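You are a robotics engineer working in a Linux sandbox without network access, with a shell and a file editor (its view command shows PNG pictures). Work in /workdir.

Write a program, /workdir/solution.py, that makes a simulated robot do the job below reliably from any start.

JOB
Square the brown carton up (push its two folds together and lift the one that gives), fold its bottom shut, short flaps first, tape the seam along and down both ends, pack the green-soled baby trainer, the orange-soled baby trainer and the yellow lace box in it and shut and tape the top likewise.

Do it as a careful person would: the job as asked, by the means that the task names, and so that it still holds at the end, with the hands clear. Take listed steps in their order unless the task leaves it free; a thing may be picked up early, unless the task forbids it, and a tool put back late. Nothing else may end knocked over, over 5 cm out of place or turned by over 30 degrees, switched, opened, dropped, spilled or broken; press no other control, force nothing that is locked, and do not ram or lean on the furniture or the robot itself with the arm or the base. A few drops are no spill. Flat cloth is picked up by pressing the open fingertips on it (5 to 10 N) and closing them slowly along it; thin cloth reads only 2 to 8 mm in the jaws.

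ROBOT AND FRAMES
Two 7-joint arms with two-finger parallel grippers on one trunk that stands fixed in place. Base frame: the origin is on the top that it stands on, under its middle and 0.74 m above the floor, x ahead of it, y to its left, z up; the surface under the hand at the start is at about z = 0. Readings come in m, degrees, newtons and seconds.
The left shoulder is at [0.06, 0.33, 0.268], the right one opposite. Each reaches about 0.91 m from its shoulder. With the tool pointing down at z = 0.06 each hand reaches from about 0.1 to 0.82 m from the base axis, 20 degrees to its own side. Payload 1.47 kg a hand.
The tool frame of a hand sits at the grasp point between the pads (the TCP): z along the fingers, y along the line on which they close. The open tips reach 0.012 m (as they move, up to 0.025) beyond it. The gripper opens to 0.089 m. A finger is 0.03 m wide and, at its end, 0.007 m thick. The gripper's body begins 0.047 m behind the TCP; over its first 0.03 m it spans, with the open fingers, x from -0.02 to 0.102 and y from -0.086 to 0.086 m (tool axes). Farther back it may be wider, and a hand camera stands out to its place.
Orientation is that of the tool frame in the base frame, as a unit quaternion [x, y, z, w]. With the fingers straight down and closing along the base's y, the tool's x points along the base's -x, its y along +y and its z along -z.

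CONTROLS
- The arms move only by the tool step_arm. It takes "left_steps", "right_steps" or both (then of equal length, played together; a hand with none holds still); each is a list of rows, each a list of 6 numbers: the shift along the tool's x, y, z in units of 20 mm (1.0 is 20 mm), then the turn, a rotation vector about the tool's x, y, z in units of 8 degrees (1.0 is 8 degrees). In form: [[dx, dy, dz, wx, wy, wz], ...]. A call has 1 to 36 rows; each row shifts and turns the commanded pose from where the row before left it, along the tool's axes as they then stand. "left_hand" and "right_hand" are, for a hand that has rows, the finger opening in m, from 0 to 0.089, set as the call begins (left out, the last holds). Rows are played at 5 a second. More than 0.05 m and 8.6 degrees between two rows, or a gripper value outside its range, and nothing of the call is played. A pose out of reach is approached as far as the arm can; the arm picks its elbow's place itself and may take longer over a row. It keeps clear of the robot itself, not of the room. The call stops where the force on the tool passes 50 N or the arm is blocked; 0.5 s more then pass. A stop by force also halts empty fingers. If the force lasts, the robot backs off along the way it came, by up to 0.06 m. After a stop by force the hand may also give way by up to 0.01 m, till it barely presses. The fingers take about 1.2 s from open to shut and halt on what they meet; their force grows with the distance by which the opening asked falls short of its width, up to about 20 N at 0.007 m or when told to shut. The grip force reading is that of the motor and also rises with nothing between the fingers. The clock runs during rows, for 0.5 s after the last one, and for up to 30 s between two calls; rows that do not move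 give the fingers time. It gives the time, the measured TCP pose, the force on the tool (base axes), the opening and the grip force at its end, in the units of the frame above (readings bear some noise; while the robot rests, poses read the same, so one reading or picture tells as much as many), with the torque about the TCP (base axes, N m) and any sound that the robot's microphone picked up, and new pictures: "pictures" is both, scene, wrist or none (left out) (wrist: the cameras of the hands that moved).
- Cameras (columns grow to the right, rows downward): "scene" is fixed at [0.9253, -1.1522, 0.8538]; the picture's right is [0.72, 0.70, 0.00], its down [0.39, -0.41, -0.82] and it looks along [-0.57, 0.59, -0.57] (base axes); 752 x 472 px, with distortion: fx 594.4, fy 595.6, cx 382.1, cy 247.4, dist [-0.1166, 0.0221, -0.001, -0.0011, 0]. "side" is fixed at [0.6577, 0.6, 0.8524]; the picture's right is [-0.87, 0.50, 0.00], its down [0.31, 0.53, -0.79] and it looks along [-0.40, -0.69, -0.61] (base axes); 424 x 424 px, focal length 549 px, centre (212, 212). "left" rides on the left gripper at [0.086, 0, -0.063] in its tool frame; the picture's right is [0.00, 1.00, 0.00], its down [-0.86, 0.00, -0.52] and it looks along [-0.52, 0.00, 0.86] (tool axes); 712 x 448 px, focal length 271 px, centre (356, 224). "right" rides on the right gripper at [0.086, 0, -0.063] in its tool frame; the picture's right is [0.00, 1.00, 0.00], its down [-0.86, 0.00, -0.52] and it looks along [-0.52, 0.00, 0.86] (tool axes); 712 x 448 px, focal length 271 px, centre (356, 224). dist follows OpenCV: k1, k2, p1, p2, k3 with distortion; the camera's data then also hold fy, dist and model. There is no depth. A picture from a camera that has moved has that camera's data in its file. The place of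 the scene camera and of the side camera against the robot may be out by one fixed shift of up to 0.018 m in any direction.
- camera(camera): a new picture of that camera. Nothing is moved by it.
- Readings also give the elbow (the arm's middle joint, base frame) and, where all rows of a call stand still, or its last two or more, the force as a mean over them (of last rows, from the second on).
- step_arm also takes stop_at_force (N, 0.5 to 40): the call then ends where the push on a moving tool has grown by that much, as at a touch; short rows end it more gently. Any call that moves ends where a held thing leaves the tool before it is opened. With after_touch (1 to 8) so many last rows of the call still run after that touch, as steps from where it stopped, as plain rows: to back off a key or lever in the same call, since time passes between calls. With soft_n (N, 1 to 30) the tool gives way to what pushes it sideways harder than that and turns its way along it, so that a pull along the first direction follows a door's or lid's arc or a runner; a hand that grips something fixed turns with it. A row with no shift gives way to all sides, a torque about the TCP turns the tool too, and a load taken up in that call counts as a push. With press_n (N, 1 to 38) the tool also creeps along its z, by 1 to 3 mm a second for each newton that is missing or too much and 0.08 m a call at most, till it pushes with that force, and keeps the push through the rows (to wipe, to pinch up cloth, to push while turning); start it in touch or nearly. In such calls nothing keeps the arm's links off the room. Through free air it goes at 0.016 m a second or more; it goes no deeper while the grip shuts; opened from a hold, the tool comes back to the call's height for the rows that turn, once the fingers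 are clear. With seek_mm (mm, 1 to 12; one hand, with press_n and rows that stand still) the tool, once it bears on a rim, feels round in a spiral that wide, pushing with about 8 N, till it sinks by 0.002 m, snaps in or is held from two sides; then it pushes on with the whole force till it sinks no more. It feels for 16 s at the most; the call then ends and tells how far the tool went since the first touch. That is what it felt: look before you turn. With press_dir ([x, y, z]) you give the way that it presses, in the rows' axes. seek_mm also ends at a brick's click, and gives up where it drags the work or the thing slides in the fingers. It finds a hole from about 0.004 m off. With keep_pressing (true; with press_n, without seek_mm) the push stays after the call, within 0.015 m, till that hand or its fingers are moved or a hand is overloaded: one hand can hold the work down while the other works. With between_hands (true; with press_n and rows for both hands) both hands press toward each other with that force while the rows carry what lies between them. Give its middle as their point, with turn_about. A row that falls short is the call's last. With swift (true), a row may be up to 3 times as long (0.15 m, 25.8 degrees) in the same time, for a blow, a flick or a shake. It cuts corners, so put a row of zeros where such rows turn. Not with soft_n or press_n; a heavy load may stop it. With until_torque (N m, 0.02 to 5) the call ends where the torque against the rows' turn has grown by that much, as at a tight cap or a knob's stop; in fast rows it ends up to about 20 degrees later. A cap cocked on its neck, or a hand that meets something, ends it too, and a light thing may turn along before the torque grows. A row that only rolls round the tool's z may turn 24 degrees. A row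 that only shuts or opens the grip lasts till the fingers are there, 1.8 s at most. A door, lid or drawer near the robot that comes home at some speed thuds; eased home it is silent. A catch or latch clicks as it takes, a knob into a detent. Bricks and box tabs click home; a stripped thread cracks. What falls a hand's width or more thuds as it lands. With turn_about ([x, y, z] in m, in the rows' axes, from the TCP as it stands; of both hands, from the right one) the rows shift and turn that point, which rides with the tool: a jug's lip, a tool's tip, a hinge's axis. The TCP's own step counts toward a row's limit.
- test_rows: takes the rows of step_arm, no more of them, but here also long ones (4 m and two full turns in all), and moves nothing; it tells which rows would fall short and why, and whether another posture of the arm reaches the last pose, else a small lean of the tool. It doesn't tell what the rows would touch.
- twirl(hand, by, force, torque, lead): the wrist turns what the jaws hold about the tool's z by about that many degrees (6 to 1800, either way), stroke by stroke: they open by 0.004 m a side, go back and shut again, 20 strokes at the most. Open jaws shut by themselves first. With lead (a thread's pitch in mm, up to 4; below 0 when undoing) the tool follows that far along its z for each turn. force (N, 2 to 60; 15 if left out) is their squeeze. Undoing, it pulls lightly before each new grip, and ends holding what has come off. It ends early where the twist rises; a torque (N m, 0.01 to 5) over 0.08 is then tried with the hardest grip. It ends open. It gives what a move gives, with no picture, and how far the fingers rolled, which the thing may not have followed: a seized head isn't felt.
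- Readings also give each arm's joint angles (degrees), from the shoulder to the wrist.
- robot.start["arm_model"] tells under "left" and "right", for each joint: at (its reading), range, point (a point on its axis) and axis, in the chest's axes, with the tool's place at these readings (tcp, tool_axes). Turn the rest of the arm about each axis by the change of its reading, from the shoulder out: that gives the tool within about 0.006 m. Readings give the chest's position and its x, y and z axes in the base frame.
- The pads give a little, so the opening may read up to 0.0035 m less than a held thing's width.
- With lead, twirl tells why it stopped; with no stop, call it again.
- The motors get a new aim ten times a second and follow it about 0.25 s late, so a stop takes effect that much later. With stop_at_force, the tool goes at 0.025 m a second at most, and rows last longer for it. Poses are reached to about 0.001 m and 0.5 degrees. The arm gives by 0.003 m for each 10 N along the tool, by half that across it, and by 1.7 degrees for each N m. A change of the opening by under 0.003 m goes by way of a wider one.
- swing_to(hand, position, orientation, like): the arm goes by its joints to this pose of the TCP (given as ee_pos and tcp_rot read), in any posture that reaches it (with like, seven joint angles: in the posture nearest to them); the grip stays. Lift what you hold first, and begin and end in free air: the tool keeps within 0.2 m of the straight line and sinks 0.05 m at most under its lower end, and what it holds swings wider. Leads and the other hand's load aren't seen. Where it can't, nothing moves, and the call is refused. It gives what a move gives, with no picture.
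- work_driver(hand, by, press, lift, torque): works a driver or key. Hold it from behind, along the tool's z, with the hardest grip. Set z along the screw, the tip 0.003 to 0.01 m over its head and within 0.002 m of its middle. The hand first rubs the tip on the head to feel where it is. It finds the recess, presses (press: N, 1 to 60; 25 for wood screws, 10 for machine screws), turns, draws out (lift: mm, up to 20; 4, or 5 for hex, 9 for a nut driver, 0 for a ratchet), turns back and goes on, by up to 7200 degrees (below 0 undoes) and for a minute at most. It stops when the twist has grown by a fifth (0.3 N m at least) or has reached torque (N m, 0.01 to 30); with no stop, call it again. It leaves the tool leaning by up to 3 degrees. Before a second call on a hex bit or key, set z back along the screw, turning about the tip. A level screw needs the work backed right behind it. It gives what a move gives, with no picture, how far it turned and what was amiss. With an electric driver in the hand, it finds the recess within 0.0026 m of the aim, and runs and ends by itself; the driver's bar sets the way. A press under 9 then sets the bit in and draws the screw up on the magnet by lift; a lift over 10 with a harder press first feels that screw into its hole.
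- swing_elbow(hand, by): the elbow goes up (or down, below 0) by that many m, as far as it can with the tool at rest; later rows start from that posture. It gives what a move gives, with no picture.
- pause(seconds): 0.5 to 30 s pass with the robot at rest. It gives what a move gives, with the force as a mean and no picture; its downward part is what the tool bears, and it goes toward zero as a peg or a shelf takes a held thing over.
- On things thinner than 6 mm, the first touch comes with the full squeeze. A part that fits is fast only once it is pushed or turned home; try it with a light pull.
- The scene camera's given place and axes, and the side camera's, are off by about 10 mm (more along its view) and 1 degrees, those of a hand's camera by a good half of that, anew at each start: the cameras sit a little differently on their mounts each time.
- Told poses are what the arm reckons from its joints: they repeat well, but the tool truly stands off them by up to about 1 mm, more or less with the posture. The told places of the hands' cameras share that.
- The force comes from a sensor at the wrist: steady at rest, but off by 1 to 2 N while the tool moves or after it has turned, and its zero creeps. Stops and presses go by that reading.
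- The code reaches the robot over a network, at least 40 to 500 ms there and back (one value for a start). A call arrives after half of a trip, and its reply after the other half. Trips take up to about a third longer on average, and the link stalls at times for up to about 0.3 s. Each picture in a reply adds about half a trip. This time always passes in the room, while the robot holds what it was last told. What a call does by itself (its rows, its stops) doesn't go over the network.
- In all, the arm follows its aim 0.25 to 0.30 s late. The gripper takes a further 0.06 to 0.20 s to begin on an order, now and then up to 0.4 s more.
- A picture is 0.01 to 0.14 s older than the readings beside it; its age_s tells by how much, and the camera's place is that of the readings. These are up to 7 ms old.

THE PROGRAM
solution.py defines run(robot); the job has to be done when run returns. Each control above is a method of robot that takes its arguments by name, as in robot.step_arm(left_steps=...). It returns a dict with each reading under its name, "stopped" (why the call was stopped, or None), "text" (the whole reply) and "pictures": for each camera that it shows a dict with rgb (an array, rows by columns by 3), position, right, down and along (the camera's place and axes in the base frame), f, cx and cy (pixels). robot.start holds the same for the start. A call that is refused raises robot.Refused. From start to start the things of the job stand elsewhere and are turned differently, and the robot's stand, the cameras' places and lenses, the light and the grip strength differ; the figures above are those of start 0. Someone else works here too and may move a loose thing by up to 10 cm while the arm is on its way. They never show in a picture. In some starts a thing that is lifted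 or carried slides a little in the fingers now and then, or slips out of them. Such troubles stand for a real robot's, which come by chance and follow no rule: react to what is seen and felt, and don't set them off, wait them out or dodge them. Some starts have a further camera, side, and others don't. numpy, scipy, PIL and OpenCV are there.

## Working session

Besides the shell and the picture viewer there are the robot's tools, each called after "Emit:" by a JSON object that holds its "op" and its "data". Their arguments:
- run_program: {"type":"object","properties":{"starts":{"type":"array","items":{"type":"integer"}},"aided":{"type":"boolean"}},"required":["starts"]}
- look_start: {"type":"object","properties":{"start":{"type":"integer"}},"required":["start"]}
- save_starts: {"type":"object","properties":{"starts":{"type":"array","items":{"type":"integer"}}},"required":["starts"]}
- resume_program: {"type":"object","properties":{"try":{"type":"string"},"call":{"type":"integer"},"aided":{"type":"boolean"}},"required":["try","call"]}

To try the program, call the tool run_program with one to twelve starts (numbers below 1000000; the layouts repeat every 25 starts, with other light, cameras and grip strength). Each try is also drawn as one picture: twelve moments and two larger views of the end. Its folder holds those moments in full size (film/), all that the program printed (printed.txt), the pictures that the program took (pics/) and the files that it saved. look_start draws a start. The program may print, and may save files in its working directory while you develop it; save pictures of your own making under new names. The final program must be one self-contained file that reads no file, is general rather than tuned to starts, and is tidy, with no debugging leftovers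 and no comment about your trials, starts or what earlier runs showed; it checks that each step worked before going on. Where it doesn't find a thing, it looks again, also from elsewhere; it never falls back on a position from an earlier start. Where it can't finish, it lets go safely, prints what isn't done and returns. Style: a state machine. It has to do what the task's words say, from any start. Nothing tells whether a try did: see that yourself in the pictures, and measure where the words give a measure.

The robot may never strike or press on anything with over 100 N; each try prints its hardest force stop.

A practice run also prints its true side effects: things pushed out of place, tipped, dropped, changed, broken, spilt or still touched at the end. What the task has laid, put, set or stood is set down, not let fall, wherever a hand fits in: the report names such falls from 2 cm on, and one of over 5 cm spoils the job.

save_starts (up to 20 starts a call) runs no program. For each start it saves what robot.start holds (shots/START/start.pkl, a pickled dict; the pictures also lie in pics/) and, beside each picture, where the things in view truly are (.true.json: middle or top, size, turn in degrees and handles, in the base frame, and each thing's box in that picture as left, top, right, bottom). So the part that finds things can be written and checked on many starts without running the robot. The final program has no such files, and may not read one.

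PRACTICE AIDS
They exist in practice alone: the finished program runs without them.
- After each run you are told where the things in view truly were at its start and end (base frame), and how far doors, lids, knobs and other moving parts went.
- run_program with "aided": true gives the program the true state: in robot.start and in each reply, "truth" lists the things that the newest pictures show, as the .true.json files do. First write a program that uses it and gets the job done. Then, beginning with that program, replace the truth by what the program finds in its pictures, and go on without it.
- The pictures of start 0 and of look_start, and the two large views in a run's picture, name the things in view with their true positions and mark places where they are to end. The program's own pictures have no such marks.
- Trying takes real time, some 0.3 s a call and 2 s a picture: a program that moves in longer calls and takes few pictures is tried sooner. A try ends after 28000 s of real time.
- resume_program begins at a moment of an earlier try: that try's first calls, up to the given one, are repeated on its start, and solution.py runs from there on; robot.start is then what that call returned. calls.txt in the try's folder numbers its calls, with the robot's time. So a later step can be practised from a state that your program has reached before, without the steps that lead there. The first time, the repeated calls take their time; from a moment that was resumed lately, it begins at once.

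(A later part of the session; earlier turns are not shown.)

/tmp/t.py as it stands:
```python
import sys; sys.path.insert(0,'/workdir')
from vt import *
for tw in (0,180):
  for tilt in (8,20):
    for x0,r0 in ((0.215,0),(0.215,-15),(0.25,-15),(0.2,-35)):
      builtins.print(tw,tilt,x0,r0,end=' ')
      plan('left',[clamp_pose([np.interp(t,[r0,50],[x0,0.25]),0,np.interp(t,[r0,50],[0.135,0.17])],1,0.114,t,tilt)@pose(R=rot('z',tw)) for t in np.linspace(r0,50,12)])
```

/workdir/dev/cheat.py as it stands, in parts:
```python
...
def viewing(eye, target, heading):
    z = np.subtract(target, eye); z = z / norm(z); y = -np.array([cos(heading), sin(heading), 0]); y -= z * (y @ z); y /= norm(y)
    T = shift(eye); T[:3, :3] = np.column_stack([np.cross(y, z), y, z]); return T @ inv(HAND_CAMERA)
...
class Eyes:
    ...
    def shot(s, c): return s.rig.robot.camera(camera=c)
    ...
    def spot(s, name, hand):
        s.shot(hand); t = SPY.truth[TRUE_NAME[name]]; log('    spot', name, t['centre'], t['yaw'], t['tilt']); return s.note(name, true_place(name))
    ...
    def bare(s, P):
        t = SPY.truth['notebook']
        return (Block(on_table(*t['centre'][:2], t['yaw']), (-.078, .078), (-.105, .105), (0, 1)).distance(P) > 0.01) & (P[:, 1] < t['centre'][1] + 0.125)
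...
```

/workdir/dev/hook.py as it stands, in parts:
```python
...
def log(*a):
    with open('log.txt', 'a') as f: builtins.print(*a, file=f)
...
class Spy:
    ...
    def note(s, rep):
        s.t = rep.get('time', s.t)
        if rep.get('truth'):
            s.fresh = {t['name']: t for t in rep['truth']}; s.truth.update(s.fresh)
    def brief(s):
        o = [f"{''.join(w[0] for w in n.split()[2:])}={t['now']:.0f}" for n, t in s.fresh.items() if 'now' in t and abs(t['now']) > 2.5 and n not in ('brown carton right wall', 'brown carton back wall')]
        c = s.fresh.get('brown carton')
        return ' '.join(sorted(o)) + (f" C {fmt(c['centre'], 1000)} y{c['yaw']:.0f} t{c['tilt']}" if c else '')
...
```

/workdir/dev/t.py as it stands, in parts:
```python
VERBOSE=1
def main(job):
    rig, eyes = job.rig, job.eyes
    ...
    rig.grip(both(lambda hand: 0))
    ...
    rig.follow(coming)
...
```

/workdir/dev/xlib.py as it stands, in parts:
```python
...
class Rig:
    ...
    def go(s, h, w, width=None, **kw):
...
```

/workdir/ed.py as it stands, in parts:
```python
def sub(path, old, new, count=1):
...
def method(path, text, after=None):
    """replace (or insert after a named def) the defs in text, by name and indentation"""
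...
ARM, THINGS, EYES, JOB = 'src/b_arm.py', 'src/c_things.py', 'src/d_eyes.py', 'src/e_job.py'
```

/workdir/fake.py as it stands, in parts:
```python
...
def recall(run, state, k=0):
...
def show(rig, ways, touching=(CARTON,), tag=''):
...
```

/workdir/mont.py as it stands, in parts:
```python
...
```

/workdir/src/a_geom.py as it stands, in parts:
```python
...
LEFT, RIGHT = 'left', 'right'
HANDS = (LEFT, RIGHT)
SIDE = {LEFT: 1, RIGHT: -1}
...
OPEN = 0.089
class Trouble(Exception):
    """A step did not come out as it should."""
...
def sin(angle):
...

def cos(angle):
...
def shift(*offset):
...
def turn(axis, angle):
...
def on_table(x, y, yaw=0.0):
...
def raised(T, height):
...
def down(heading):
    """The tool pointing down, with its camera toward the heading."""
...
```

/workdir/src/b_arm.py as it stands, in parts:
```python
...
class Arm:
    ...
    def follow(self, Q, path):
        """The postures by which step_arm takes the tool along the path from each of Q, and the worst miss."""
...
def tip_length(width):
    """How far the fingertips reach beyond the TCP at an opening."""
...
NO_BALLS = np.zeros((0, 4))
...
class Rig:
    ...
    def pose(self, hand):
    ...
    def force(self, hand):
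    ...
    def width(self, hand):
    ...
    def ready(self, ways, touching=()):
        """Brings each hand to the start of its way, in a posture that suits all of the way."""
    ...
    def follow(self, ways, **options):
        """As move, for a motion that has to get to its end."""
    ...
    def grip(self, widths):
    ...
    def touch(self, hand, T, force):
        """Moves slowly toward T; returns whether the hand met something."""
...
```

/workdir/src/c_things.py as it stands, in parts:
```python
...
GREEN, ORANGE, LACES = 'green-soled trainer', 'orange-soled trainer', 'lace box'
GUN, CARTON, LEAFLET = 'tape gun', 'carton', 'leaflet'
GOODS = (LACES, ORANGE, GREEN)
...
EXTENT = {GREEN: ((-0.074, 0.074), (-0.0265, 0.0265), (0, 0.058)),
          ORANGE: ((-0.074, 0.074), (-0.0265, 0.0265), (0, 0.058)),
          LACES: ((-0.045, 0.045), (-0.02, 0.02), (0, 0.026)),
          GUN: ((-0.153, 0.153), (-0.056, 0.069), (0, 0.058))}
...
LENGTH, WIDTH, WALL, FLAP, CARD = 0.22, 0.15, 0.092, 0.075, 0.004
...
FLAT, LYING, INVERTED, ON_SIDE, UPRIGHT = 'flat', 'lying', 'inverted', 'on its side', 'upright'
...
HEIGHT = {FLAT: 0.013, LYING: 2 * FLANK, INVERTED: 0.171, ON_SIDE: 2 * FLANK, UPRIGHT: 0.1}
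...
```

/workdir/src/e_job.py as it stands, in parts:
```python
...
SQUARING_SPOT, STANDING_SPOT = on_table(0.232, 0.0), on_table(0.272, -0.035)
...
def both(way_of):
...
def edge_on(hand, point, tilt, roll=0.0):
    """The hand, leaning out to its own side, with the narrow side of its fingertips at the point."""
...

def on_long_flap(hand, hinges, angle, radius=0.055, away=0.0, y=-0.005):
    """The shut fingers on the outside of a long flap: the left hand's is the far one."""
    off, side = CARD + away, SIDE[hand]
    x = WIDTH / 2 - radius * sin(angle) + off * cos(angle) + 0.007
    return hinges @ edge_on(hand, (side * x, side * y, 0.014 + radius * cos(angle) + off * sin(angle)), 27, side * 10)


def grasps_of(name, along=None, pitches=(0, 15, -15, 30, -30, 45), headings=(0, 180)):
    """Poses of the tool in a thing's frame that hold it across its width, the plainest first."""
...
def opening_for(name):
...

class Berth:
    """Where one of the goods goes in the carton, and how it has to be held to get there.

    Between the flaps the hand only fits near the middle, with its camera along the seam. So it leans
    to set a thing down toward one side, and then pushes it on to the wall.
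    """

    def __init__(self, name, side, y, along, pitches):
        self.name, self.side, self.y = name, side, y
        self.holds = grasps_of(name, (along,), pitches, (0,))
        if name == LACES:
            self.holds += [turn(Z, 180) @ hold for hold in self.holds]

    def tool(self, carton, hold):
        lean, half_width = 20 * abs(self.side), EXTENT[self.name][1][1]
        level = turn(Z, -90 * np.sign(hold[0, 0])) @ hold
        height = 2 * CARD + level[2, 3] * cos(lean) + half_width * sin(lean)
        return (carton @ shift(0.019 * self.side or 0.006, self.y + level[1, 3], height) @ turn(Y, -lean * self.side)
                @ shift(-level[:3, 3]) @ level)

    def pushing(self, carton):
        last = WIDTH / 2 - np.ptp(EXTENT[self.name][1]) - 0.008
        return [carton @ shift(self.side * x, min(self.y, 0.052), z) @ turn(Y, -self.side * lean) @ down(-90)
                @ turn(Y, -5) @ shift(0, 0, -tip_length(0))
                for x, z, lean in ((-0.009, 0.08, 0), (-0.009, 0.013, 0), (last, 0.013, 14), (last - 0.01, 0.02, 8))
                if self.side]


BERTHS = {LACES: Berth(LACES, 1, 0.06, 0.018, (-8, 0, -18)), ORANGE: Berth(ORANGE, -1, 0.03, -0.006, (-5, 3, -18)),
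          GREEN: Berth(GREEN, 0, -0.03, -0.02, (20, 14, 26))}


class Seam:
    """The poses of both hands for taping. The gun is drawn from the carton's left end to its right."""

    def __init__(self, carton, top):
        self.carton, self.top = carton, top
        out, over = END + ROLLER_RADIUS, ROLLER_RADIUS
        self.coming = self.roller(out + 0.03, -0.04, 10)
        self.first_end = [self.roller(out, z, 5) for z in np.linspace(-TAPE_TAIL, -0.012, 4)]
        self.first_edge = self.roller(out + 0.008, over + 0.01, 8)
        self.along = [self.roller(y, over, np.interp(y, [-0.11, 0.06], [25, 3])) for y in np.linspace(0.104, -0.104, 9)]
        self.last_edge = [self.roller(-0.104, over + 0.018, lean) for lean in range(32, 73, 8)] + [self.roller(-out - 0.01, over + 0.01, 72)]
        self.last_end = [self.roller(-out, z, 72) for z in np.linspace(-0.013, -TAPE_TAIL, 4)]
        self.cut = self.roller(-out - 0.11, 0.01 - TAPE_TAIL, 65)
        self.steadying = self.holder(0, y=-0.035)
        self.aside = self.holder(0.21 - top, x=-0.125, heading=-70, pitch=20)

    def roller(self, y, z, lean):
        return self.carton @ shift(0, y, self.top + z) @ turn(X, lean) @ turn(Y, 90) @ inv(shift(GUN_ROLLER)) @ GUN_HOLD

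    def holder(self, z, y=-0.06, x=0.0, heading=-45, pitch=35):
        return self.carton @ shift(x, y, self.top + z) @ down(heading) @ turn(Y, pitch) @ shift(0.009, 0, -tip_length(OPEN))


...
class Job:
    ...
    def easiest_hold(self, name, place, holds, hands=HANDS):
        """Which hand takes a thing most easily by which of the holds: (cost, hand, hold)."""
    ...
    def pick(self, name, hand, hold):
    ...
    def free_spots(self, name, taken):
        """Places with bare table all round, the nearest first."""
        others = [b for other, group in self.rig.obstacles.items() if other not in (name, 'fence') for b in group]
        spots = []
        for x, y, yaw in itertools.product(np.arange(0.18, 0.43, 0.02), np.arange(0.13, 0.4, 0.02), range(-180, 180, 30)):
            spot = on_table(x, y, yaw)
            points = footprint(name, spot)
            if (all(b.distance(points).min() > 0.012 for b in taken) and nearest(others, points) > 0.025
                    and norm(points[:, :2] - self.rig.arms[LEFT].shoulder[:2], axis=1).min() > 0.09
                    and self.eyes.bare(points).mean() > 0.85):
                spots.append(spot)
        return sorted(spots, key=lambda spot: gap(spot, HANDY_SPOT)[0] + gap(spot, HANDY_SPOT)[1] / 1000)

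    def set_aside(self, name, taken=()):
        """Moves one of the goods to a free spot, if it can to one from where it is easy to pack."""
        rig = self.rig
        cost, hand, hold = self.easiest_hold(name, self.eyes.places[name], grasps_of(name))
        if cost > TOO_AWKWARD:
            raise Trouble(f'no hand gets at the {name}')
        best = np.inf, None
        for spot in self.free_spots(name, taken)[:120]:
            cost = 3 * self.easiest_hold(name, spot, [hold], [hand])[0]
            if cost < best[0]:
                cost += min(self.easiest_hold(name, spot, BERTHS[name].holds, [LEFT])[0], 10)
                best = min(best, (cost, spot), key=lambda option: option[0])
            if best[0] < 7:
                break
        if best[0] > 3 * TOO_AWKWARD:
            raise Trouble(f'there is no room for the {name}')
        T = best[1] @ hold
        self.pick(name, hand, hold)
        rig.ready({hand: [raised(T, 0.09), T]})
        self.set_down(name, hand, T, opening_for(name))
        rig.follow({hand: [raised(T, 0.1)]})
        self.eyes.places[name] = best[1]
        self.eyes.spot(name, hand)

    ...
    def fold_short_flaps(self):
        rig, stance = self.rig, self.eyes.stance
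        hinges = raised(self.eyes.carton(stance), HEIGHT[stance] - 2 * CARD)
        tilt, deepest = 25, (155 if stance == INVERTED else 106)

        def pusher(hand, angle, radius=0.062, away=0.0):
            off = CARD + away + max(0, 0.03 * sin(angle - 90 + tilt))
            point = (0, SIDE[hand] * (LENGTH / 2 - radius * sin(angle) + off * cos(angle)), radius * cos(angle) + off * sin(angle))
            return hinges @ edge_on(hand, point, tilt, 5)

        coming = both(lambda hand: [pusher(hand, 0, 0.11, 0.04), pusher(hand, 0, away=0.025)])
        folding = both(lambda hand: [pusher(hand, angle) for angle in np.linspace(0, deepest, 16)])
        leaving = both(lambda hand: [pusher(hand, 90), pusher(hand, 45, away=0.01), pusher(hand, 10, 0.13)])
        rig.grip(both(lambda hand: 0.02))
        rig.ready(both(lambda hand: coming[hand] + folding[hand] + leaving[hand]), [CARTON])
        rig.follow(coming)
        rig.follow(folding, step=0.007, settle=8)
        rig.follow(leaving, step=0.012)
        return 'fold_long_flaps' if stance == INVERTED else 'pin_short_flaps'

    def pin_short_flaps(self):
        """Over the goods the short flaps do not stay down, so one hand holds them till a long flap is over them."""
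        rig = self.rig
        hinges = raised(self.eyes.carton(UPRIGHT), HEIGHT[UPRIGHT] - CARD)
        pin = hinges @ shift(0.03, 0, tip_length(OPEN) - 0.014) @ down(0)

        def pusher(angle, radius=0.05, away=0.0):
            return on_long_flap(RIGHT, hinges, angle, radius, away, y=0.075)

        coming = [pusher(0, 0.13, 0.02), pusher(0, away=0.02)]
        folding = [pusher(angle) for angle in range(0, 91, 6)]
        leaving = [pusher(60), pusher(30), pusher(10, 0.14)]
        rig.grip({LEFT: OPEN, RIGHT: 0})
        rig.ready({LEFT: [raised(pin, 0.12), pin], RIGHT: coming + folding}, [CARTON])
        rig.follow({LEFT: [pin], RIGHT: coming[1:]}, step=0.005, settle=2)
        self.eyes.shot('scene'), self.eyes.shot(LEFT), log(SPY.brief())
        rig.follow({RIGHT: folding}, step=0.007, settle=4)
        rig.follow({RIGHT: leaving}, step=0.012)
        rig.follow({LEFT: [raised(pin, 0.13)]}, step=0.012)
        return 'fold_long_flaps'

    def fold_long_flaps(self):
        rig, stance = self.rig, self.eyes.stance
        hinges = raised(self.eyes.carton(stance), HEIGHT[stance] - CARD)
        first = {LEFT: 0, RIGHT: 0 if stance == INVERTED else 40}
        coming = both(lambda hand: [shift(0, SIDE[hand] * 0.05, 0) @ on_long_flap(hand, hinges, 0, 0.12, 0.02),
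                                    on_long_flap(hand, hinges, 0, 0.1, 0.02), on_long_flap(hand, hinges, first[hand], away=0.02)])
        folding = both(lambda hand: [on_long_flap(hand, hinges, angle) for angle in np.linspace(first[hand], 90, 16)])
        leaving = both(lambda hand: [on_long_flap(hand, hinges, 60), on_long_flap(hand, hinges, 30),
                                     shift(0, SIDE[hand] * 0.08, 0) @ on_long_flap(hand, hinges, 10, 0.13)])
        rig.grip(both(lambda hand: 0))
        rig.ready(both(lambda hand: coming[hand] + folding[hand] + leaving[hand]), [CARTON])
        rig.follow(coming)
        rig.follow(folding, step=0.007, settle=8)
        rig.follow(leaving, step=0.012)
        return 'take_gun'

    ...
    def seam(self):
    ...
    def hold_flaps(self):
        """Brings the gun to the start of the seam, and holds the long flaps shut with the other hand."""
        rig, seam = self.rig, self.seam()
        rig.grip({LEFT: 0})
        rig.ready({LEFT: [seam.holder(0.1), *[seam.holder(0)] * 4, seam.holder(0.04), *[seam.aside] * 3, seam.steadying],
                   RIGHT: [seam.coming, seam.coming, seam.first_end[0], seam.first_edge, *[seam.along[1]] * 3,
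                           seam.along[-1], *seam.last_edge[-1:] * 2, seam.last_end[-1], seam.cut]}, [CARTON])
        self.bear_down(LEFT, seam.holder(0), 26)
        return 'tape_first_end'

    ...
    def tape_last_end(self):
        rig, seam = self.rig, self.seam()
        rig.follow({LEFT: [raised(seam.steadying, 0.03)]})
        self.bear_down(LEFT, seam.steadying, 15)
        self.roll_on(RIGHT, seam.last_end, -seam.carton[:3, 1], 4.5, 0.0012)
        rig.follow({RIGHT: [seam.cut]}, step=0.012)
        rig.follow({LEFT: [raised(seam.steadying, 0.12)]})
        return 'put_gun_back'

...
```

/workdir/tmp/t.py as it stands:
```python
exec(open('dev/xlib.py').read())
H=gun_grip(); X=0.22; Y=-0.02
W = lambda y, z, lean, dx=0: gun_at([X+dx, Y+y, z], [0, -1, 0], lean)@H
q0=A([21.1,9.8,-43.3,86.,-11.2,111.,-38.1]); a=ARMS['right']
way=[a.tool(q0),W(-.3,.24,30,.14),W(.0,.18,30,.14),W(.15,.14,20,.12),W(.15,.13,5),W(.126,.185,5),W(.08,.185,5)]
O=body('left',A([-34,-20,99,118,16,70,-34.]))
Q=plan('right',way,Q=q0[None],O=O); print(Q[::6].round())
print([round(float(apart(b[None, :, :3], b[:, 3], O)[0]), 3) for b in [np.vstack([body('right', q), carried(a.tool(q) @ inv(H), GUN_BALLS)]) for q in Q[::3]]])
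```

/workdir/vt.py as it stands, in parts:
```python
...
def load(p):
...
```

Emit:
{"op": "resume_program", "data": {"try": "050_start9", "call": 408, "aided": true}}

```text
start 9: the program ran to its end; ended at 926 s after 17 calls; force stops 0; side effects: pk carton back top is still touched; pk carton front top is still touched; picture: runs/051_start9/film.png
truly, at the start (base frame, m): brown carton middle [0.239, -0.058, 0.002], turned -88.0 degrees; green-soled baby trainer middle [0.224, 0.294, 0.029], turned -66.0 degrees; brown carton inside top [0.199, -0.059, 0.079], turned -88.0 degrees; orange-soled baby trainer middle [0.247, 0.154, 0.029], turned 67.0 degrees; yellow lace box middle [0.06, 0.138, 0.013], turned -124.0 degrees; leaflet middle [0.474, -0.144, 0.133], turned -93.0 degrees; notebook middle [0.501, 0.295, 0.007], turned -10.0 degrees; brown carton back top flap middle [0.327, -0.206, 0.011], turned to 0.0 degrees (shut 90.0, open 0.0); brown carton front top flap middle [0.322, -0.056, 0.002], turned to 0.0 degrees (shut 90.0, open 0.0); brown carton left top flap middle [0.318, -0.021, 0.008], turned to 0.0 degrees (shut 90.0, open 0.0); brown carton right top flap middle [0.324, -0.241, 0.004], turned to -0.0 degrees (shut 90.0, open 0.0); brown carton back wall middle [0.243, -0.208, 0.011], turned to 178.0 degrees (shut 90.0, open 0.0); brown carton left wall middle [0.238, -0.023, 0.008], turned to 2.0 degrees (shut 90.0, open 0.0); brown carton right wall middle [0.244, -0.243, 0.004], turned to 2.0 degrees (shut 90.0, open 0.0); brown carton back bottom flap middle [0.159, -0.21, 0.011], turned to 0.0 degrees (shut 90.0, open 0.0); brown carton front bottom flap middle [0.155, -0.061, 0.002], turned to 0.0 degrees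 (shut 90.0, open 0.0)
truly, at the end (base frame, m): brown carton middle [0.351, -0.027, 0.051], turned -86.0 degrees; green-soled baby trainer middle [0.29, -0.058, 0.038], turned -174.0 degrees; orange-soled baby trainer middle [0.233, 0.0, 0.037], turned 177.0 degrees; yellow lace box middle [0.325, 0.031, 0.024], turned -85.0 degrees; brown carton front top flap middle [0.346, -0.027, 0.135], turned to 4.6 degrees (shut 90.0, open 0.0); brown carton back top flap middle [0.199, -0.037, 0.131], turned to 4.6 degrees (shut 90.0, open 0.0); brown carton left top flap middle [0.267, 0.049, 0.113], turned to 54.2 degrees (shut 90.0, open 0.0); brown carton right top flap middle [0.278, -0.113, 0.114], turned to 53.5 degrees (shut 90.0, open 0.0); brown carton back wall middle [0.198, -0.037, 0.047], turned to 90.1 degrees (shut 90.0, open 0.0); brown carton front bottom flap middle [0.314, -0.029, 0.005], turned to 90.0 degrees (shut 90.0, open 0.0); brown carton back bottom flap middle [0.237, -0.035, 0.003], turned to 90.0 degrees (shut 90.0, open 0.0); brown carton left wall middle [0.267, 0.08, 0.049], turned to 89.9 degrees (shut 90.0, open 0.0); brown carton right wall middle [0.282, -0.143, 0.049], turned to 89.9 degrees (shut 90.0, open 0.0); leaflet middle [0.474, -0.144, 0.133], turned -93.0 degrees; brown carton left bottom flap middle [0.27, 0.042, 0.007], turned to 89.7 degrees (shut 90.0, open 0.0); notebook middle [0.501, 0.295, 0.007], turned -10.0 degrees
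truly, parts that move: brown carton back top flap turns from 90 (shut) to 0 (open) degrees: 0 at the start, -0.4 to 4.6 on the way, 4.6 at the end; brown carton front top flap turns from 90 (shut) to 0 (open) degrees: 0 at the start, -2.8 to 4.6 on the way, 4.6 at the end; brown carton left top flap turns from 90 (shut) to 0 (open) degrees: 0 at the start, 0 to 99.7 on the way, 54.2 at the end; brown carton right top flap turns from 90 (shut) to 0 (open) degrees: -0 at the start, -0 to 98.5 on the way, 53.5 at the end; brown carton back wall turns from 90 (shut) to 0 (open) degrees: 178 at the start, 90.1 to 178 on the way, 90.1 at the end; brown carton left wall turns from 90 (shut) to 0 (open) degrees: 2 at the start, 2 to 89.9 on the way, 89.9 at the end; brown carton right wall turns from 90 (shut) to 0 (open) degrees: 2 at the start, 2 to 89.9 on the way, 89.9 at the end; brown carton back bottom flap turns from 90 (shut) to 0 (open) degrees: 0 at the start, 0 to 90.2 on the way, 90 at the end
```

```bash
cd /workdir && N=42 W=130 ./lg
```

```text
# runs/051_start9
    carton upright 267,-35 -2.3 bbf=90 fbf=90 lbf=90 ltf=54 lw=87 rbf=90 rtf=53 C 344,-35,47 y-92 t90
  415 st l 255,109,320 F 0,0,0 w0 | r 255,-169,320 F -2,0,-0 w0 | 
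    plan main 9.8 mut 28 | l 37,-11,-6,130,32,59,105 o/r 120,54 lim 35 | r 127,-52,-24,153,136,-59,35 o/r 77,41 lim 24
  420 st l 376,-21,179 F 0,0,-0 w0 | r 158,-50,178 F -1,1,0 w0 | 
  421 st l 361,-18,179 F 8,2,-1 w0 | r 175,-51,179 F -10,-0,-0 w0 | 
0 bbf=90 fbf=90 lbf=90 ltf=54 lw=88 rbf=90 rtf=53 C 346,-33,48 y-91 t90
  422 st l 358,-17,180 F 12,2,-1 w0 | r 179,-51,179 F -13,-1,0 w0 | 
5 bbf=90 btf=4 fbf=90 ftf=4 lbf=90 ltf=54 lw=89 rbf=90 rtf=53 C 346,-32,49 y-89 t91
  423 st l 357,-16,181 F 17,4,-2 w0 | r 182,-52,178 F -19,-2,2 w0 | 
10 bbf=90 btf=4 fbf=90 ftf=4 lbf=90 ltf=54 lw=90 rbf=90 rtf=53 C 348,-31,50 y-88 t91
  424 st l 358,-14,182 F 27,5,-2 w0 | r 183,-52,179 F -30,-4,5 w0 | 
15 bbf=90 btf=4 fbf=90 ftf=4 lbf=90 ltf=54 lw=90 rbf=90 rtf=53 C 350,-29,51 y-87 t91
  425 st l 358,-12,183 F 35,7,-2 w0 | r 184,-52,178 F -37,-4,8 w0 | 
20 bbf=90 btf=5 fbf=90 ftf=5 lbf=90 ltf=54 lw=90 rbf=90 rtf=54 C 351,-27,51 y-86 t92
```

```bash
cd /workdir && python3 - <<'EOF'
from ed import *
method(JOB, '''
def on_long_flap(hand, hinges, angle, radius=0.055, away=0.0, y=-0.005, roll=10):
    """The shut fingers on the outside of a long flap: the left hand's is the far one."""
    off, side = CARD + away, SIDE[hand]
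    x = WIDTH / 2 - radius * sin(angle) + off * cos(angle) + 0.007
    return hinges @ edge_on(hand, (side * x, side * y, 0.014 + radius * cos(angle) + off * sin(angle)), 27, side * roll)
''')
EOF
python3 - <<'EOF'
import sys; sys.path.insert(0,'/workdir')
from fake import *
import fake
job = recall('050','pin_short_flaps'); rig=job.rig
L = job.eyes.places[LEAFLET]; job.eyes.note(LEAFLET, on_table(0.364,-0.1,0))
hinges = raised(STANDING_SPOT, HEIGHT[UPRIGHT]-CARD)
pin = hinges @ shift(-0.03, 0, tip_length(OPEN) - 0.018) @ down(180)
for y in (0.02,0.035,0.05):
  for roll in (10,20,28):
    f=[on_long_flap(LEFT,hinges,a,0.05,0,y,roll) for a in range(0,91,10)]
    show(rig,{RIGHT:[raised(pin,.12),pin]+[pin]*10+[raised(pin,.12)],LEFT:[on_long_flap(LEFT,hinges,0,0.12,0.02,y,roll),on_long_flap(LEFT,hinges,0,0.05,0.02,y,roll)]+f},tag=f'{y} {roll}')
EOF
```

```text
    plan 0.02 10 20.4 mut 11 | r 63,-23,-4,142,-2,60,-120 o/r 107,79 lim 28 | l 8,-10,24,128,38,59,105 o/r 112,30 lim 33
    plan 0.02 20 18.0 mut 17 | r 63,-23,-4,142,-2,60,-120 o/r 107,79 lim 28 | l 67,-3,-36,122,34,67,110 o/r 125,15 lim 39
    plan 0.02 28 24.2 mut 18 | r 63,-23,-4,142,-2,60,-120 o/r 107,79 lim 28 | l 22,3,5,116,38,76,110 o/r 132,4 lim 44
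    plan 0.035 10 12.9 mut 21 | r 63,-23,-4,142,-2,60,-120 o/r 107,79 lim 28 | l 20,-11,10,130,35,59,105 o/r 113,30 lim 31
    plan 0.035 20 13.8 mut 23 | r 63,-23,-4,142,-2,60,-120 o/r 107,79 lim 28 | l -16,-5,43,123,39,71,105 o/r 105,15 lim 38
    plan 0.035 28 20.8 mut 23 | r 63,-23,-4,142,-2,60,-120 o/r 107,79 lim 28 | l -27,3,54,118,35,76,110 o/r 108,4 lim 42
    plan 0.05 10 7.5 mut 31 | r 63,-23,-4,142,-2,60,-120 o/r 107,79 lim 28 | l 30,-12,-0,131,33,59,105 o/r 109,30 lim 29
    plan 0.05 20 9.4 mut 31 | r 63,-23,-4,142,-2,60,-120 o/r 107,79 lim 28 | l 10,-5,15,124,36,71,105 o/r 121,15 lim 36
    plan 0.05 28 16.7 mut 31 | r 63,-23,-4,142,-2,60,-120 o/r 107,79 lim 28 | l -62,11,90,120,27,72,115 o/r 89,4 lim 40
```

```bash
cd /workdir && python3 - <<'EOF'
from ed import *
import re
sub(JOB, ", y=-0.005, roll=10):", ", y=-0.005):"); sub(JOB, "27, side * roll)", "27, side * 10)")
s=open(JOB).read()
a=s.index('class Berth:'); b=s.index('class Seam:')
s=s[:a]+'''class Berth:
    """Where one of the goods goes in the carton, and how it has to be held to get there.

    Between the flaps the hand only fits near the middle, with its camera along the seam. So it leans
    to set a thing down toward one side, and then shoves it on to the wall. shove tells from which x
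    to which the fingertips then go, how far the hand leans there, and how wide the fingers spread.
    """

    def __init__(self, name, x, y, lean, along, pitches, shove=None):
        self.name, self.x, self.y, self.lean, self.shove = name, x, y, lean, shove
        self.holds = grasps_of(name, (along,), pitches, (0,))
        if name == LACES:
            self.holds += [turn(Z, 180) @ hold for hold in self.holds]

    def tool(self, carton, hold):
        level = turn(Z, -90 * np.sign(hold[0, 0])) @ hold
        height = 2 * CARD + level[2, 3] * cos(self.lean) + EXTENT[self.name][1][1] * sin(abs(self.lean))
        return carton @ shift(self.x, self.y + level[1, 3], height) @ turn(Y, -self.lean) @ shift(-level[:3, 3]) @ level

    def shoving(self, carton):
        if not self.shove:
            return []
        first, last, lean, _ = self.shove
        return [carton @ shift(x, 0.047, z) @ turn(Y, -tilt) @ down(-90) @ turn(Y, -5) @ shift(0, 0, -tip_length(0))
                for x, z, tilt in ((first, 0.08, 0), (first, 0.013, 0), (last, 0.013, lean))]


BERTHS = {LACES: Berth(LACES, 0.019, 0.06, 20, 0.018, (-8, 0, -18), shove=(-0.009, 0.027, 14, 0)),
          ORANGE: Berth(ORANGE, -0.019, 0.03, -20, -0.006, (-5, 3, -18), shove=(0.013, 0.006, 0, 0.04)),
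          GREEN: Berth(GREEN, 0.003, -0.028, 4, -0.02, (20, 14, 26))}


'''+s[b:]
open(JOB,'w').write(s)
method(JOB, '''
    def set_down(self, hand, T, opening):
        """Lowers a held thing till it stands, and lets go."""
        rig = self.rig
        rig.follow({hand: [raised(T, 0.012)]}, step=0.0055, stop_at_force=10)
        rig.touch(hand, raised(T, -0.006), 2.5)
        rig.grip({hand: opening})
        rig.load[hand] = NO_BALLS

    def pack(self):
        rig, eyes, hand = self.rig, self.eyes, LEFT
        name = next((name for name in GOODS if name not in self.packed), None)
        if name is None:
            return 'fold_short_flaps'
        berth, carton = BERTHS[name], eyes.carton(UPRIGHT)
        cost, _, hold = self.easiest_hold(name, eyes.places[name], berth.holds, [hand])
        if cost > 5:
            self.set_aside(name)
            return 'pack'
        self.pick(name, hand, hold)
        T, shoving = berth.tool(carton, hold), berth.shoving(carton)
        rig.ready({hand: [raised(T, 0.19), T, *shoving]}, [CARTON])
        self.set_down(hand, T, rig.width(hand) + 0.012)
        rig.follow({hand: [raised(T, 0.06)]}, step=0.008)
        eyes.spot(name, hand)
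        if shoving:
            rig.grip({hand: 0})
            rig.follow({hand: shoving}, step=0.005, angle=3, stop_at_force=10)
            rig.grip({hand: berth.shove[-1]})
            log(rig.reply['left_finger_force']); eyes.spot(name, hand)
            rig.grip({hand: 0})
        rig.follow({hand: [raised(rig.aim[hand], 0.22 - rig.aim[hand][2, 3])]})
        eyes.spot(name, hand)
        del rig.obstacles[name]
        self.packed.append(name)
        return 'pack'

    def pin_short_flaps(self):
        """Over the goods the short flaps do not stay down, so one hand pins them till the far flap is over them."""
        rig = self.rig
        hinges = raised(self.eyes.carton(UPRIGHT), HEIGHT[UPRIGHT] - CARD)
        pin = hinges @ shift(-0.03, 0, tip_length(OPEN) - 0.012) @ down(180)

        def pusher(angle, radius=0.05, away=0.0):
            return on_long_flap(LEFT, hinges, angle, radius, away, y=0.05)

        coming = [pusher(0, 0.12, 0.02), pusher(0, away=0.02)]
        folding = [pusher(angle) for angle in range(0, 91, 6)]
        rig.grip({LEFT: 0, RIGHT: OPEN})
        rig.ready({LEFT: coming + folding, RIGHT: [raised(pin, 0.12), pin]}, [CARTON])
        rig.follow({LEFT: coming[1:], RIGHT: [pin]}, step=0.005, stop_at_force=20)
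        self.bear_down(RIGHT, pin, 20)
        rig.follow({LEFT: folding}, step=0.007)
        self.bear_down(LEFT, raised(folding[-1], 0.002), 22)
        self.eyes.shot('scene'), self.eyes.shot(LEFT), log(SPY.brief())
        rig.follow({RIGHT: [raised(pin, 0.13)]}, step=0.012)
        return 'fold_last_flap'

    def fold_last_flap(self):
        """Folds the near flap while the other hand's push on the far one keeps the carton in place."""
        rig = self.rig
        hinges = raised(self.eyes.places[CARTON], HEIGHT[UPRIGHT] - CARD)

        def pusher(angle, radius=0.055, away=0.0):
            return on_long_flap(RIGHT, hinges, angle, radius, away, y=-0.02)

        coming = [pusher(0, 0.12, 0.02), pusher(0, away=0.02)]
        folding = [pusher(angle) for angle in range(0, 91, 6)]
        rig.grip({RIGHT: 0})
        rig.ready({RIGHT: coming + folding}, [CARTON])
        rig.follow({RIGHT: coming})
        rig.follow({RIGHT: folding}, step=0.007, settle=8)
        self.eyes.shot('scene'), self.eyes.shot(LEFT), log(SPY.brief())
        rig.follow(both(lambda hand: [shift(SIDE[hand] * 0.02, 0, 0.04) @ rig.aim[hand],
                                      shift(SIDE[hand] * 0.03, SIDE[hand] * 0.06, 0.13) @ rig.aim[hand]]), step=0.012)
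        return 'take_gun'

    def bear_down(self, hand, T, force):
        """Lowers the fingers on what lies at T till they press on it with the force."""
        rig = self.rig
        for height in np.arange(-0.002, -0.024, -0.002):
            rig.follow({hand: [raised(T, height)]}, step=0.005, settle=2)
            if rig.force(hand)[2] > force:
                return
        raise Trouble('the fingers do not meet the carton')
''', after='pin_short_flaps')
sub(JOB, "self.set_down(name, hand, T, opening_for(name))", "self.set_down(hand, T, opening_for(name))")
sub(JOB, "        self.bear_down(LEFT, seam.holder(0), 26)", "        rig.grip({LEFT: OPEN})\n        self.bear_down(LEFT, seam.holder(0), 26)")
sub(JOB, "        self.bear_down(LEFT, seam.steadying, 15)", "        rig.grip({LEFT: OPEN})\n        self.bear_down(LEFT, seam.steadying, 15)")
sub(JOB, """        rig, stance = self.rig, self.eyes.stance
        hinges = raised(self.eyes.carton(stance), HEIGHT[stance] - CARD)
        first = {LEFT: 0, RIGHT: 0 if stance == INVERTED else 40}
""", """        rig = self.rig
        hinges = raised(self.eyes.carton(INVERTED), HEIGHT[INVERTED] - CARD)
""")
sub(JOB, "first[hand], away", "0, away"); sub(JOB, "np.linspace(first[hand], 90, 16)", "range(0, 91, 6)")
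sub(JOB, "self.eyes.bare(points).mean() > 0.85", "self.eyes.bare(points).all()")
EOF
echo "MAX_STEPS=30; VERBOSE=1" > dev/t.py; ./res 050 pack 1; ./mk cheat t mem
```

```text
050_start9 call 320
```

Emit:
{"op": "resume_program", "data": {"try": "050_start9", "call": 320, "aided": true}}

```text
start 9: the program ran to its end; ended at 968 s after 118 calls; force stops 0; side effects: pk carton left top is still touched; pk carton right top is still touched; picture: runs/052_start9/film.png
truly, at the start (base frame, m): brown carton middle [0.239, -0.058, 0.002], turned -88.0 degrees; green-soled baby trainer middle [0.224, 0.294, 0.029], turned -66.0 degrees; brown carton inside top [0.199, -0.059, 0.079], turned -88.0 degrees; orange-soled baby trainer middle [0.247, 0.154, 0.029], turned 67.0 degrees; yellow lace box middle [0.06, 0.138, 0.013], turned -124.0 degrees; leaflet middle [0.474, -0.144, 0.133], turned -93.0 degrees; notebook middle [0.501, 0.295, 0.007], turned -10.0 degrees; brown carton back top flap middle [0.327, -0.206, 0.011], turned to 0.0 degrees (shut 90.0, open 0.0); brown carton front top flap middle [0.322, -0.056, 0.002], turned to 0.0 degrees (shut 90.0, open 0.0); brown carton left top flap middle [0.318, -0.021, 0.008], turned to 0.0 degrees (shut 90.0, open 0.0); brown carton right top flap middle [0.324, -0.241, 0.004], turned to -0.0 degrees (shut 90.0, open 0.0); brown carton back wall middle [0.243, -0.208, 0.011], turned to 178.0 degrees (shut 90.0, open 0.0); brown carton left wall middle [0.238, -0.023, 0.008], turned to 2.0 degrees (shut 90.0, open 0.0); brown carton right wall middle [0.244, -0.243, 0.004], turned to 2.0 degrees (shut 90.0, open 0.0); brown carton back bottom flap middle [0.159, -0.21, 0.011], turned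 to 0.0 degrees (shut 90.0, open 0.0); brown carton front bottom flap middle [0.155, -0.061, 0.002], turned to 0.0 degrees (shut 90.0, open 0.0)
truly, at the end (base frame, m): brown carton middle [0.351, -0.038, 0.047], turned -93.0 degrees; green-soled baby trainer middle [0.278, -0.066, 0.036], turned 178.0 degrees; orange-soled baby trainer middle [0.228, -0.003, 0.036], turned 176.0 degrees; brown carton back wall middle [0.197, -0.037, 0.047], turned to 92.6 degrees (shut 90.0, open 0.0); brown carton back top flap middle [0.197, -0.037, 0.131], turned to 0.3 degrees (shut 90.0, open 0.0); brown carton back bottom flap middle [0.235, -0.039, 0.002], turned to 90.0 degrees (shut 90.0, open 0.0); brown carton left top flap middle [0.279, 0.038, 0.077], turned to 108.2 degrees (shut 90.0, open 0.0); brown carton right top flap middle [0.269, -0.112, 0.08], turned to 103.9 degrees (shut 90.0, open 0.0); brown carton front top flap middle [0.352, -0.038, 0.131], turned to -1.4 degrees (shut 90.0, open 0.0); brown carton front bottom flap middle [0.313, -0.036, 0.002], turned to 90.0 degrees (shut 90.0, open 0.0); brown carton left bottom flap middle [0.279, 0.036, 0.005], turned to 89.7 degrees (shut 90.0, open 0.0); brown carton right bottom flap middle [0.269, -0.111, 0.005], turned to 89.7 degrees (shut 90.0, open 0.0); brown carton left wall middle [0.279, 0.074, 0.047], turned to 87.4 degrees (shut 90.0, open 0.0); brown carton right wall middle [0.269, -0.149, 0.047], turned to 87.4 degrees (shut 90.0, open 0.0); leaflet middle [0.474, -0.144, 0.133], turned -93.0 degrees; notebook middle [0.501, 0.295, 0.007], turned -10.0 degrees
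truly, parts that move: brown carton back top flap turns from 90 (shut) to 0 (open) degrees: 0 at the start, 0 to 1.2 on the way, 0.3 at the end; brown carton front top flap turns from 90 (shut) to 0 (open) degrees: 0 at the start, -1.4 to 1.4 on the way, -1.4 at the end; brown carton left top flap turns from 90 (shut) to 0 (open) degrees: 0 at the start, 0 to 108.2 on the way, 108.2 at the end; brown carton right top flap turns from 90 (shut) to 0 (open) degrees: -0 at the start, -0 to 103.9 on the way, 103.9 at the end; brown carton back wall turns from 90 (shut) to 0 (open) degrees: 178 at the start, 92.6 to 178 on the way, 92.6 at the end; brown carton left wall turns from 90 (shut) to 0 (open) degrees: 2 at the start, 2 to 87.4 on the way, 87.4 at the end; brown carton right wall turns from 90 (shut) to 0 (open) degrees: 2 at the start, 2 to 87.4 on the way, 87.4 at the end; brown carton back bottom flap turns from 90 (shut) to 0 (open) degrees: 0 at the start, 0 to 90.2 on the way, 90 at the end
```

```bash
cd /workdir && N=90 W=150 ./lg '^==|EXC|off|carton|plan|heard|reach|spot|^[a-z0-9]|F -?[0-9]+,-?[0-9]+,-?[0-9][0-9]|touch'
```

```text
# runs/052_start9
== pack t=701 call 320
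    carton upright 272,-36 -2.6 bbf=90 lbf=90 lw=87 rbf=90 C 349,-36,47 y-93 t90
    spot orange-soled trainer [0.358, 0.23, 0.029] 0.0 0
  337 st l 254,2,57 F -0,0,1 w42 |  touch
    spot orange-soled trainer [0.238, -0.001, 0.036] 176.0 0
0.0
    spot orange-soled trainer [0.227, -0.003, 0.037] -178.0 0
    spot orange-soled trainer [0.227, -0.003, 0.036] -178.0 0
== pack t=761 call 347
    carton upright 276,-38 -1.0 bbf=90 lbf=90 lw=87 rbf=90 C 353,-36,47 y-91 t90
    spot green-soled trainer [0.224, 0.294, 0.029] -66.0 0
  364 sw l 377,240,140 F 1,-1,-1 w40 |  off 117,15,-137,161,-100,-43,-59 got 110,17,-131,161,-99,-46,-60 from 83,62,-118,162,-128,-62,141
  369 st l 305,210,44 F 0,0,0 w40 |  touch
    spot green-soled trainer [0.319, 0.212, 0.029] -90.0 0
== pack t=828 call 372
    carton upright 276,-38 -1.0 bbf=90 lbf=90 lw=87 rbf=90 C 353,-36,47 y-91 t90
    spot green-soled trainer [0.319, 0.212, 0.029] -90.0 0
  395 st l 278,-46,53 F 0,0,-0 w41 |  touch
    spot green-soled trainer [0.278, -0.063, 0.036] 177.0 0
    spot green-soled trainer [0.278, -0.063, 0.036] 177.0 0
== pack t=890 call 400
== fold_short_flaps t=890 call 400
    carton upright 274,-35 -3.1 bbf=90 fbf=90 lbf=90 lw=87 rbf=90 C 351,-36,47 y-93 t90
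== pin_short_flaps t=924 call 413
    carton upright 274,-36 -2.8 bbf=90 fbf=90 lbf=90 ltf=54 lw=87 rbf=90 rtf=53 C 351,-36,47 y-93 t90
    plan pin_short_flaps 9.5 mut 27 | l 47,-10,-17,129,30,59,105 o/r 113,45 lim 31 | r 70,-23,-10,141,-5,62,-115 o/r 109,84 lim 29
EXC Trouble('the fingers do not meet the carton') [('pin_short_flaps', 'self.bear_down(RIGHT, pin, 20)'), ('bear_down', "raise Trouble('the fingers do
```

```bash
cd /workdir && N=14 W=150 ./lg; P=runs/052_start9; ls $P/film | tail -3; python3 mont.py tmp/m.png 2 0.8 $(ls $P/pics/*left.png | tail -3 | head -1) $P/film/$(ls $P/film | tail -1)
```

```text
# runs/052_start9
    plan pin_short_flaps 9.5 mut 27 | l 47,-10,-17,129,30,59,105 o/r 113,45 lim 31 | r 70,-23,-10,141,-5,62,-115 o/r 109,84 lim 29
  425 st l 386,34,172 F 0,-0,0 w0 | r 244,-33,98 F -1,3,4 w89 | 
  426 st r 244,-33,96 F 0,3,4 w89 | 
  427 st r 244,-33,94 F -0,3,4 w89 | 
  428 st r 244,-32,92 F 0,3,4 w89 | 
  429 st r 244,-32,90 F 0,2,4 w89 | 
  430 st r 244,-33,88 F 0,2,4 w89 | 
  431 st r 244,-32,86 F 0,3,4 w89 | 
  432 st r 245,-32,84 F 0,3,4 w89 | 
  433 st r 245,-32,84 F -1,4,6 w89 | 
  434 st r 245,-31,82 F -2,4,7 w90 | 
  435 st r 245,-30,80 F -1,4,7 w91 | 
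  436 st r 245,-31,78 F -0,3,6 w91 | 
EXC Trouble('the fingers do not meet the carton') [('pin_short_flaps', 'self.bear_down(RIGHT, pin, 20)'), ('bear_down', "raise Trouble('the fingers do
09_899s.png
10_931s.png
11_968s.png
```

View /workdir/tmp/m.png

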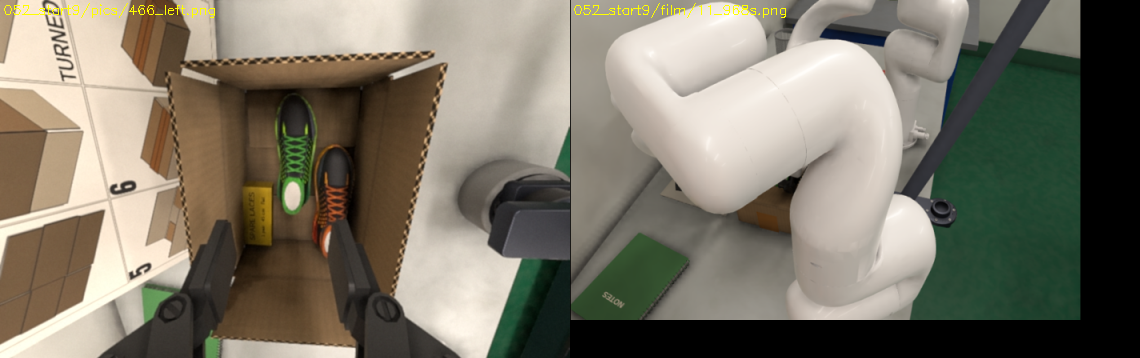

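```bash
cd /workdir && cat > dev/t.py <<'EOF'
VERBOSE=1
def main(job):
    rig, eyes = job.rig, job.eyes
    rig.aim = {h: rig.pose(h) for h in HANDS}
    V = viewing((0.27, 0.2, 0.2), (0.25, -0.03, 0.08), -90)
    rig.follow({LEFT: [shift(0, .08, .08) @ rig.aim[LEFT]]}); rig.ready({LEFT: [V]}, [CARTON]); eyes.shot(LEFT); log(SPY.brief())
    for k in range(5):
        rig.follow({RIGHT: [raised(rig.aim[RIGHT], -0.002)]}, settle=2); eyes.shot(LEFT); log(SPY.brief(), rig.reply['right_torque'])
        if rig.force(RIGHT)[2] > 22: break
EOF
./res 052 pin_short_flaps; ./mk cheat t mem
```

```text
052_start9 call 413
```

Emit:
{"op": "resume_program", "data": {"try": "052_start9", "call": 436, "aided": true}}

```text
start 9: the program ran to its end; ended at 969 s after 1 calls; force stops 0; side effects: pk carton left top is still touched; pk carton right top is still touched; picture: runs/053_start9/film.png
truly, at the start (base frame, m): brown carton middle [0.239, -0.058, 0.002], turned -88.0 degrees; green-soled baby trainer middle [0.224, 0.294, 0.029], turned -66.0 degrees; brown carton inside top [0.199, -0.059, 0.079], turned -88.0 degrees; orange-soled baby trainer middle [0.247, 0.154, 0.029], turned 67.0 degrees; yellow lace box middle [0.06, 0.138, 0.013], turned -124.0 degrees; leaflet middle [0.474, -0.144, 0.133], turned -93.0 degrees; notebook middle [0.501, 0.295, 0.007], turned -10.0 degrees; brown carton back top flap middle [0.327, -0.206, 0.011], turned to 0.0 degrees (shut 90.0, open 0.0); brown carton front top flap middle [0.322, -0.056, 0.002], turned to 0.0 degrees (shut 90.0, open 0.0); brown carton left top flap middle [0.318, -0.021, 0.008], turned to 0.0 degrees (shut 90.0, open 0.0); brown carton right top flap middle [0.324,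 -0.241, 0.004], turned to -0.0 degrees (shut 90.0, open 0.0); brown carton back wall middle [0.243, -0.208, 0.011], turned to 178.0 degrees (shut 90.0, open 0.0); brown carton left wall middle [0.238, -0.023, 0.008], turned to 2.0 degrees (shut 90.0, open 0.0); brown carton right wall middle [0.244, -0.243, 0.004], turned to 2.0 degrees (shut 90.0, open 0.0); brown carton back bottom flap middle [0.159, -0.21, 0.011], turned to 0.0 degrees (shut 90.0, open 0.0); brown carton front bottom flap middle [0.155, -0.061, 0.002], turned to 0.0 degrees (shut 90.0, open 0.0)
truly, at the end (base frame, m): brown carton middle [0.351, -0.037, 0.047], turned -93.0 degrees; green-soled baby trainer middle [0.279, -0.066, 0.036], turned 178.0 degrees; brown carton inside top [0.274, -0.034, 0.008], turned -93.0 degrees; orange-soled baby trainer middle [0.228, -0.002, 0.036], turned 177.0 degrees; yellow lace box middle [0.332, 0.022, 0.02], turned -93.0 degrees; brown carton back wall middle [0.197, -0.037, 0.047], turned to 92.6 degrees (shut 90.0, open 0.0); brown carton back top flap middle [0.198, -0.037, 0.131], turned to 0.3 degrees (shut 90.0, open 0.0); brown carton back bottom flap middle [0.236, -0.039, 0.002], turned to 90.0 degrees (shut 90.0, open 0.0); brown carton left top flap middle [0.279, 0.038, 0.077], turned to 108.3 degrees (shut 90.0, open 0.0); brown carton right top flap middle [0.269, -0.112, 0.08], turned to 104.3 degrees (shut 90.0, open 0.0); brown carton front bottom flap middle [0.313, -0.036, 0.002], turned to 90.0 degrees (shut 90.0, open 0.0); brown carton left bottom flap middle [0.279, 0.036, 0.005], turned to 89.7 degrees (shut 90.0, open 0.0); brown carton right bottom flap middle [0.269, -0.111, 0.005], turned to 89.7 degrees (shut 90.0, open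 0.0); brown carton left wall middle [0.279, 0.075, 0.047], turned to 87.4 degrees (shut 90.0, open 0.0); brown carton front top flap middle [0.352, -0.037, 0.131], turned to -1.4 degrees (shut 90.0, open 0.0); brown carton right wall middle [0.269, -0.149, 0.047], turned to 87.4 degrees (shut 90.0, open 0.0)
truly, parts that move: brown carton back top flap turns from 90 (shut) to 0 (open) degrees: 0 at the start, 0 to 0.5 on the way, 0.3 at the end; brown carton front top flap turns from 90 (shut) to 0 (open) degrees: 0 at the start, -1.5 to 1.4 on the way, -1.4 at the end; brown carton left top flap turns from 90 (shut) to 0 (open) degrees: 0 at the start, 0 to 108.3 on the way, 108.3 at the end; brown carton right top flap turns from 90 (shut) to 0 (open) degrees: -0 at the start, -0 to 104.3 on the way, 104.3 at the end; brown carton back wall turns from 90 (shut) to 0 (open) degrees: 178 at the start, 92.6 to 178 on the way, 92.6 at the end; brown carton left wall turns from 90 (shut) to 0 (open) degrees: 2 at the start, 2 to 87.4 on the way, 87.4 at the end; brown carton right wall turns from 90 (shut) to 0 (open) degrees: 2 at the start, 2 to 87.4 on the way, 87.4 at the end; brown carton back bottom flap turns from 90 (shut) to 0 (open) degrees: 0 at the start, 0 to 90.1 on the way, 90 at the end
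```

```bash
cd /workdir && N=14 W=150 ./lg; P=runs/053_start9; python3 mont.py tmp/m.png 2 1 $(ls $P/pics/*left.png | head -1) $(ls $P/pics/*left.png | tail -1)
```

```text
# runs/053_start9
  414 st l 386,114,252 F 0,1,0 w0 | 
    plan main 51.1 mut 29 | l 91,100,-34,166,-117,171,-75 o/r 2,13 lim 7
EXC Trouble('the work is out of reach for the left arm') []ls: cannot access 'runs/053_start9/pics/*left.png': No such file or directory
ls: cannot access 'runs/053_start9/pics/*left.png': No such file or directory
Traceback (most recent call last):
  File "/workdir/mont.py", line 16, in <module>
    mont(sys.argv[4:],int(sys.argv[2]),sys.argv[1],float(sys.argv[3]))
    ~~~~^^^^^^^^^^^^^^^^^^^^^^^^^^^^^^^^^^^^^^^^^^^^^^^^^^^^^^^^^^^^^^
  File "/workdir/mont.py", line 9, in mont
    h=max(i.shape[0] for i in ims); w=max(i.shape[1] for i in ims)
ValueError: max() iterable argument is empty
```

View /workdir/tmp/m.png

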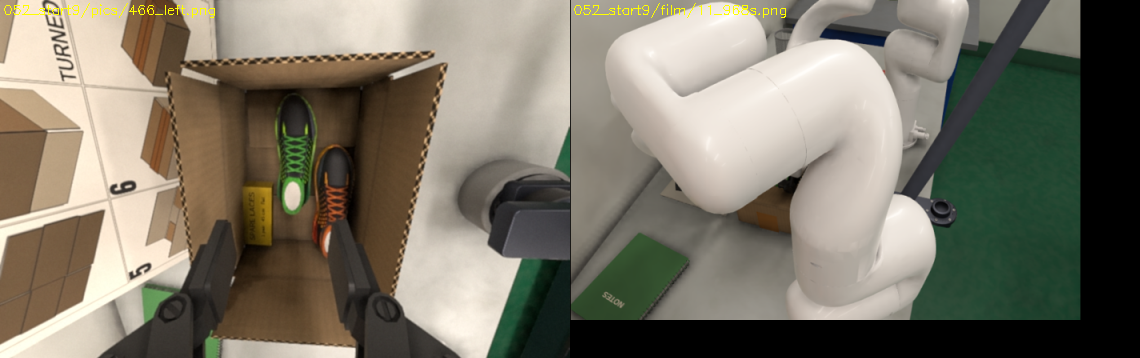

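```bash
cd /workdir && sed -i 's/; rig.ready({LEFT: \[V\]}, \[CARTON\])/; rig.follow({LEFT: [shift(-.085, .0, 0) @ rig.aim[LEFT], shift(-.085, .03, -.06) @ rig.aim[LEFT]]}, widths={LEFT: OPEN})/' dev/t.py; ./mk cheat t mem
```

```text
(no output)
```

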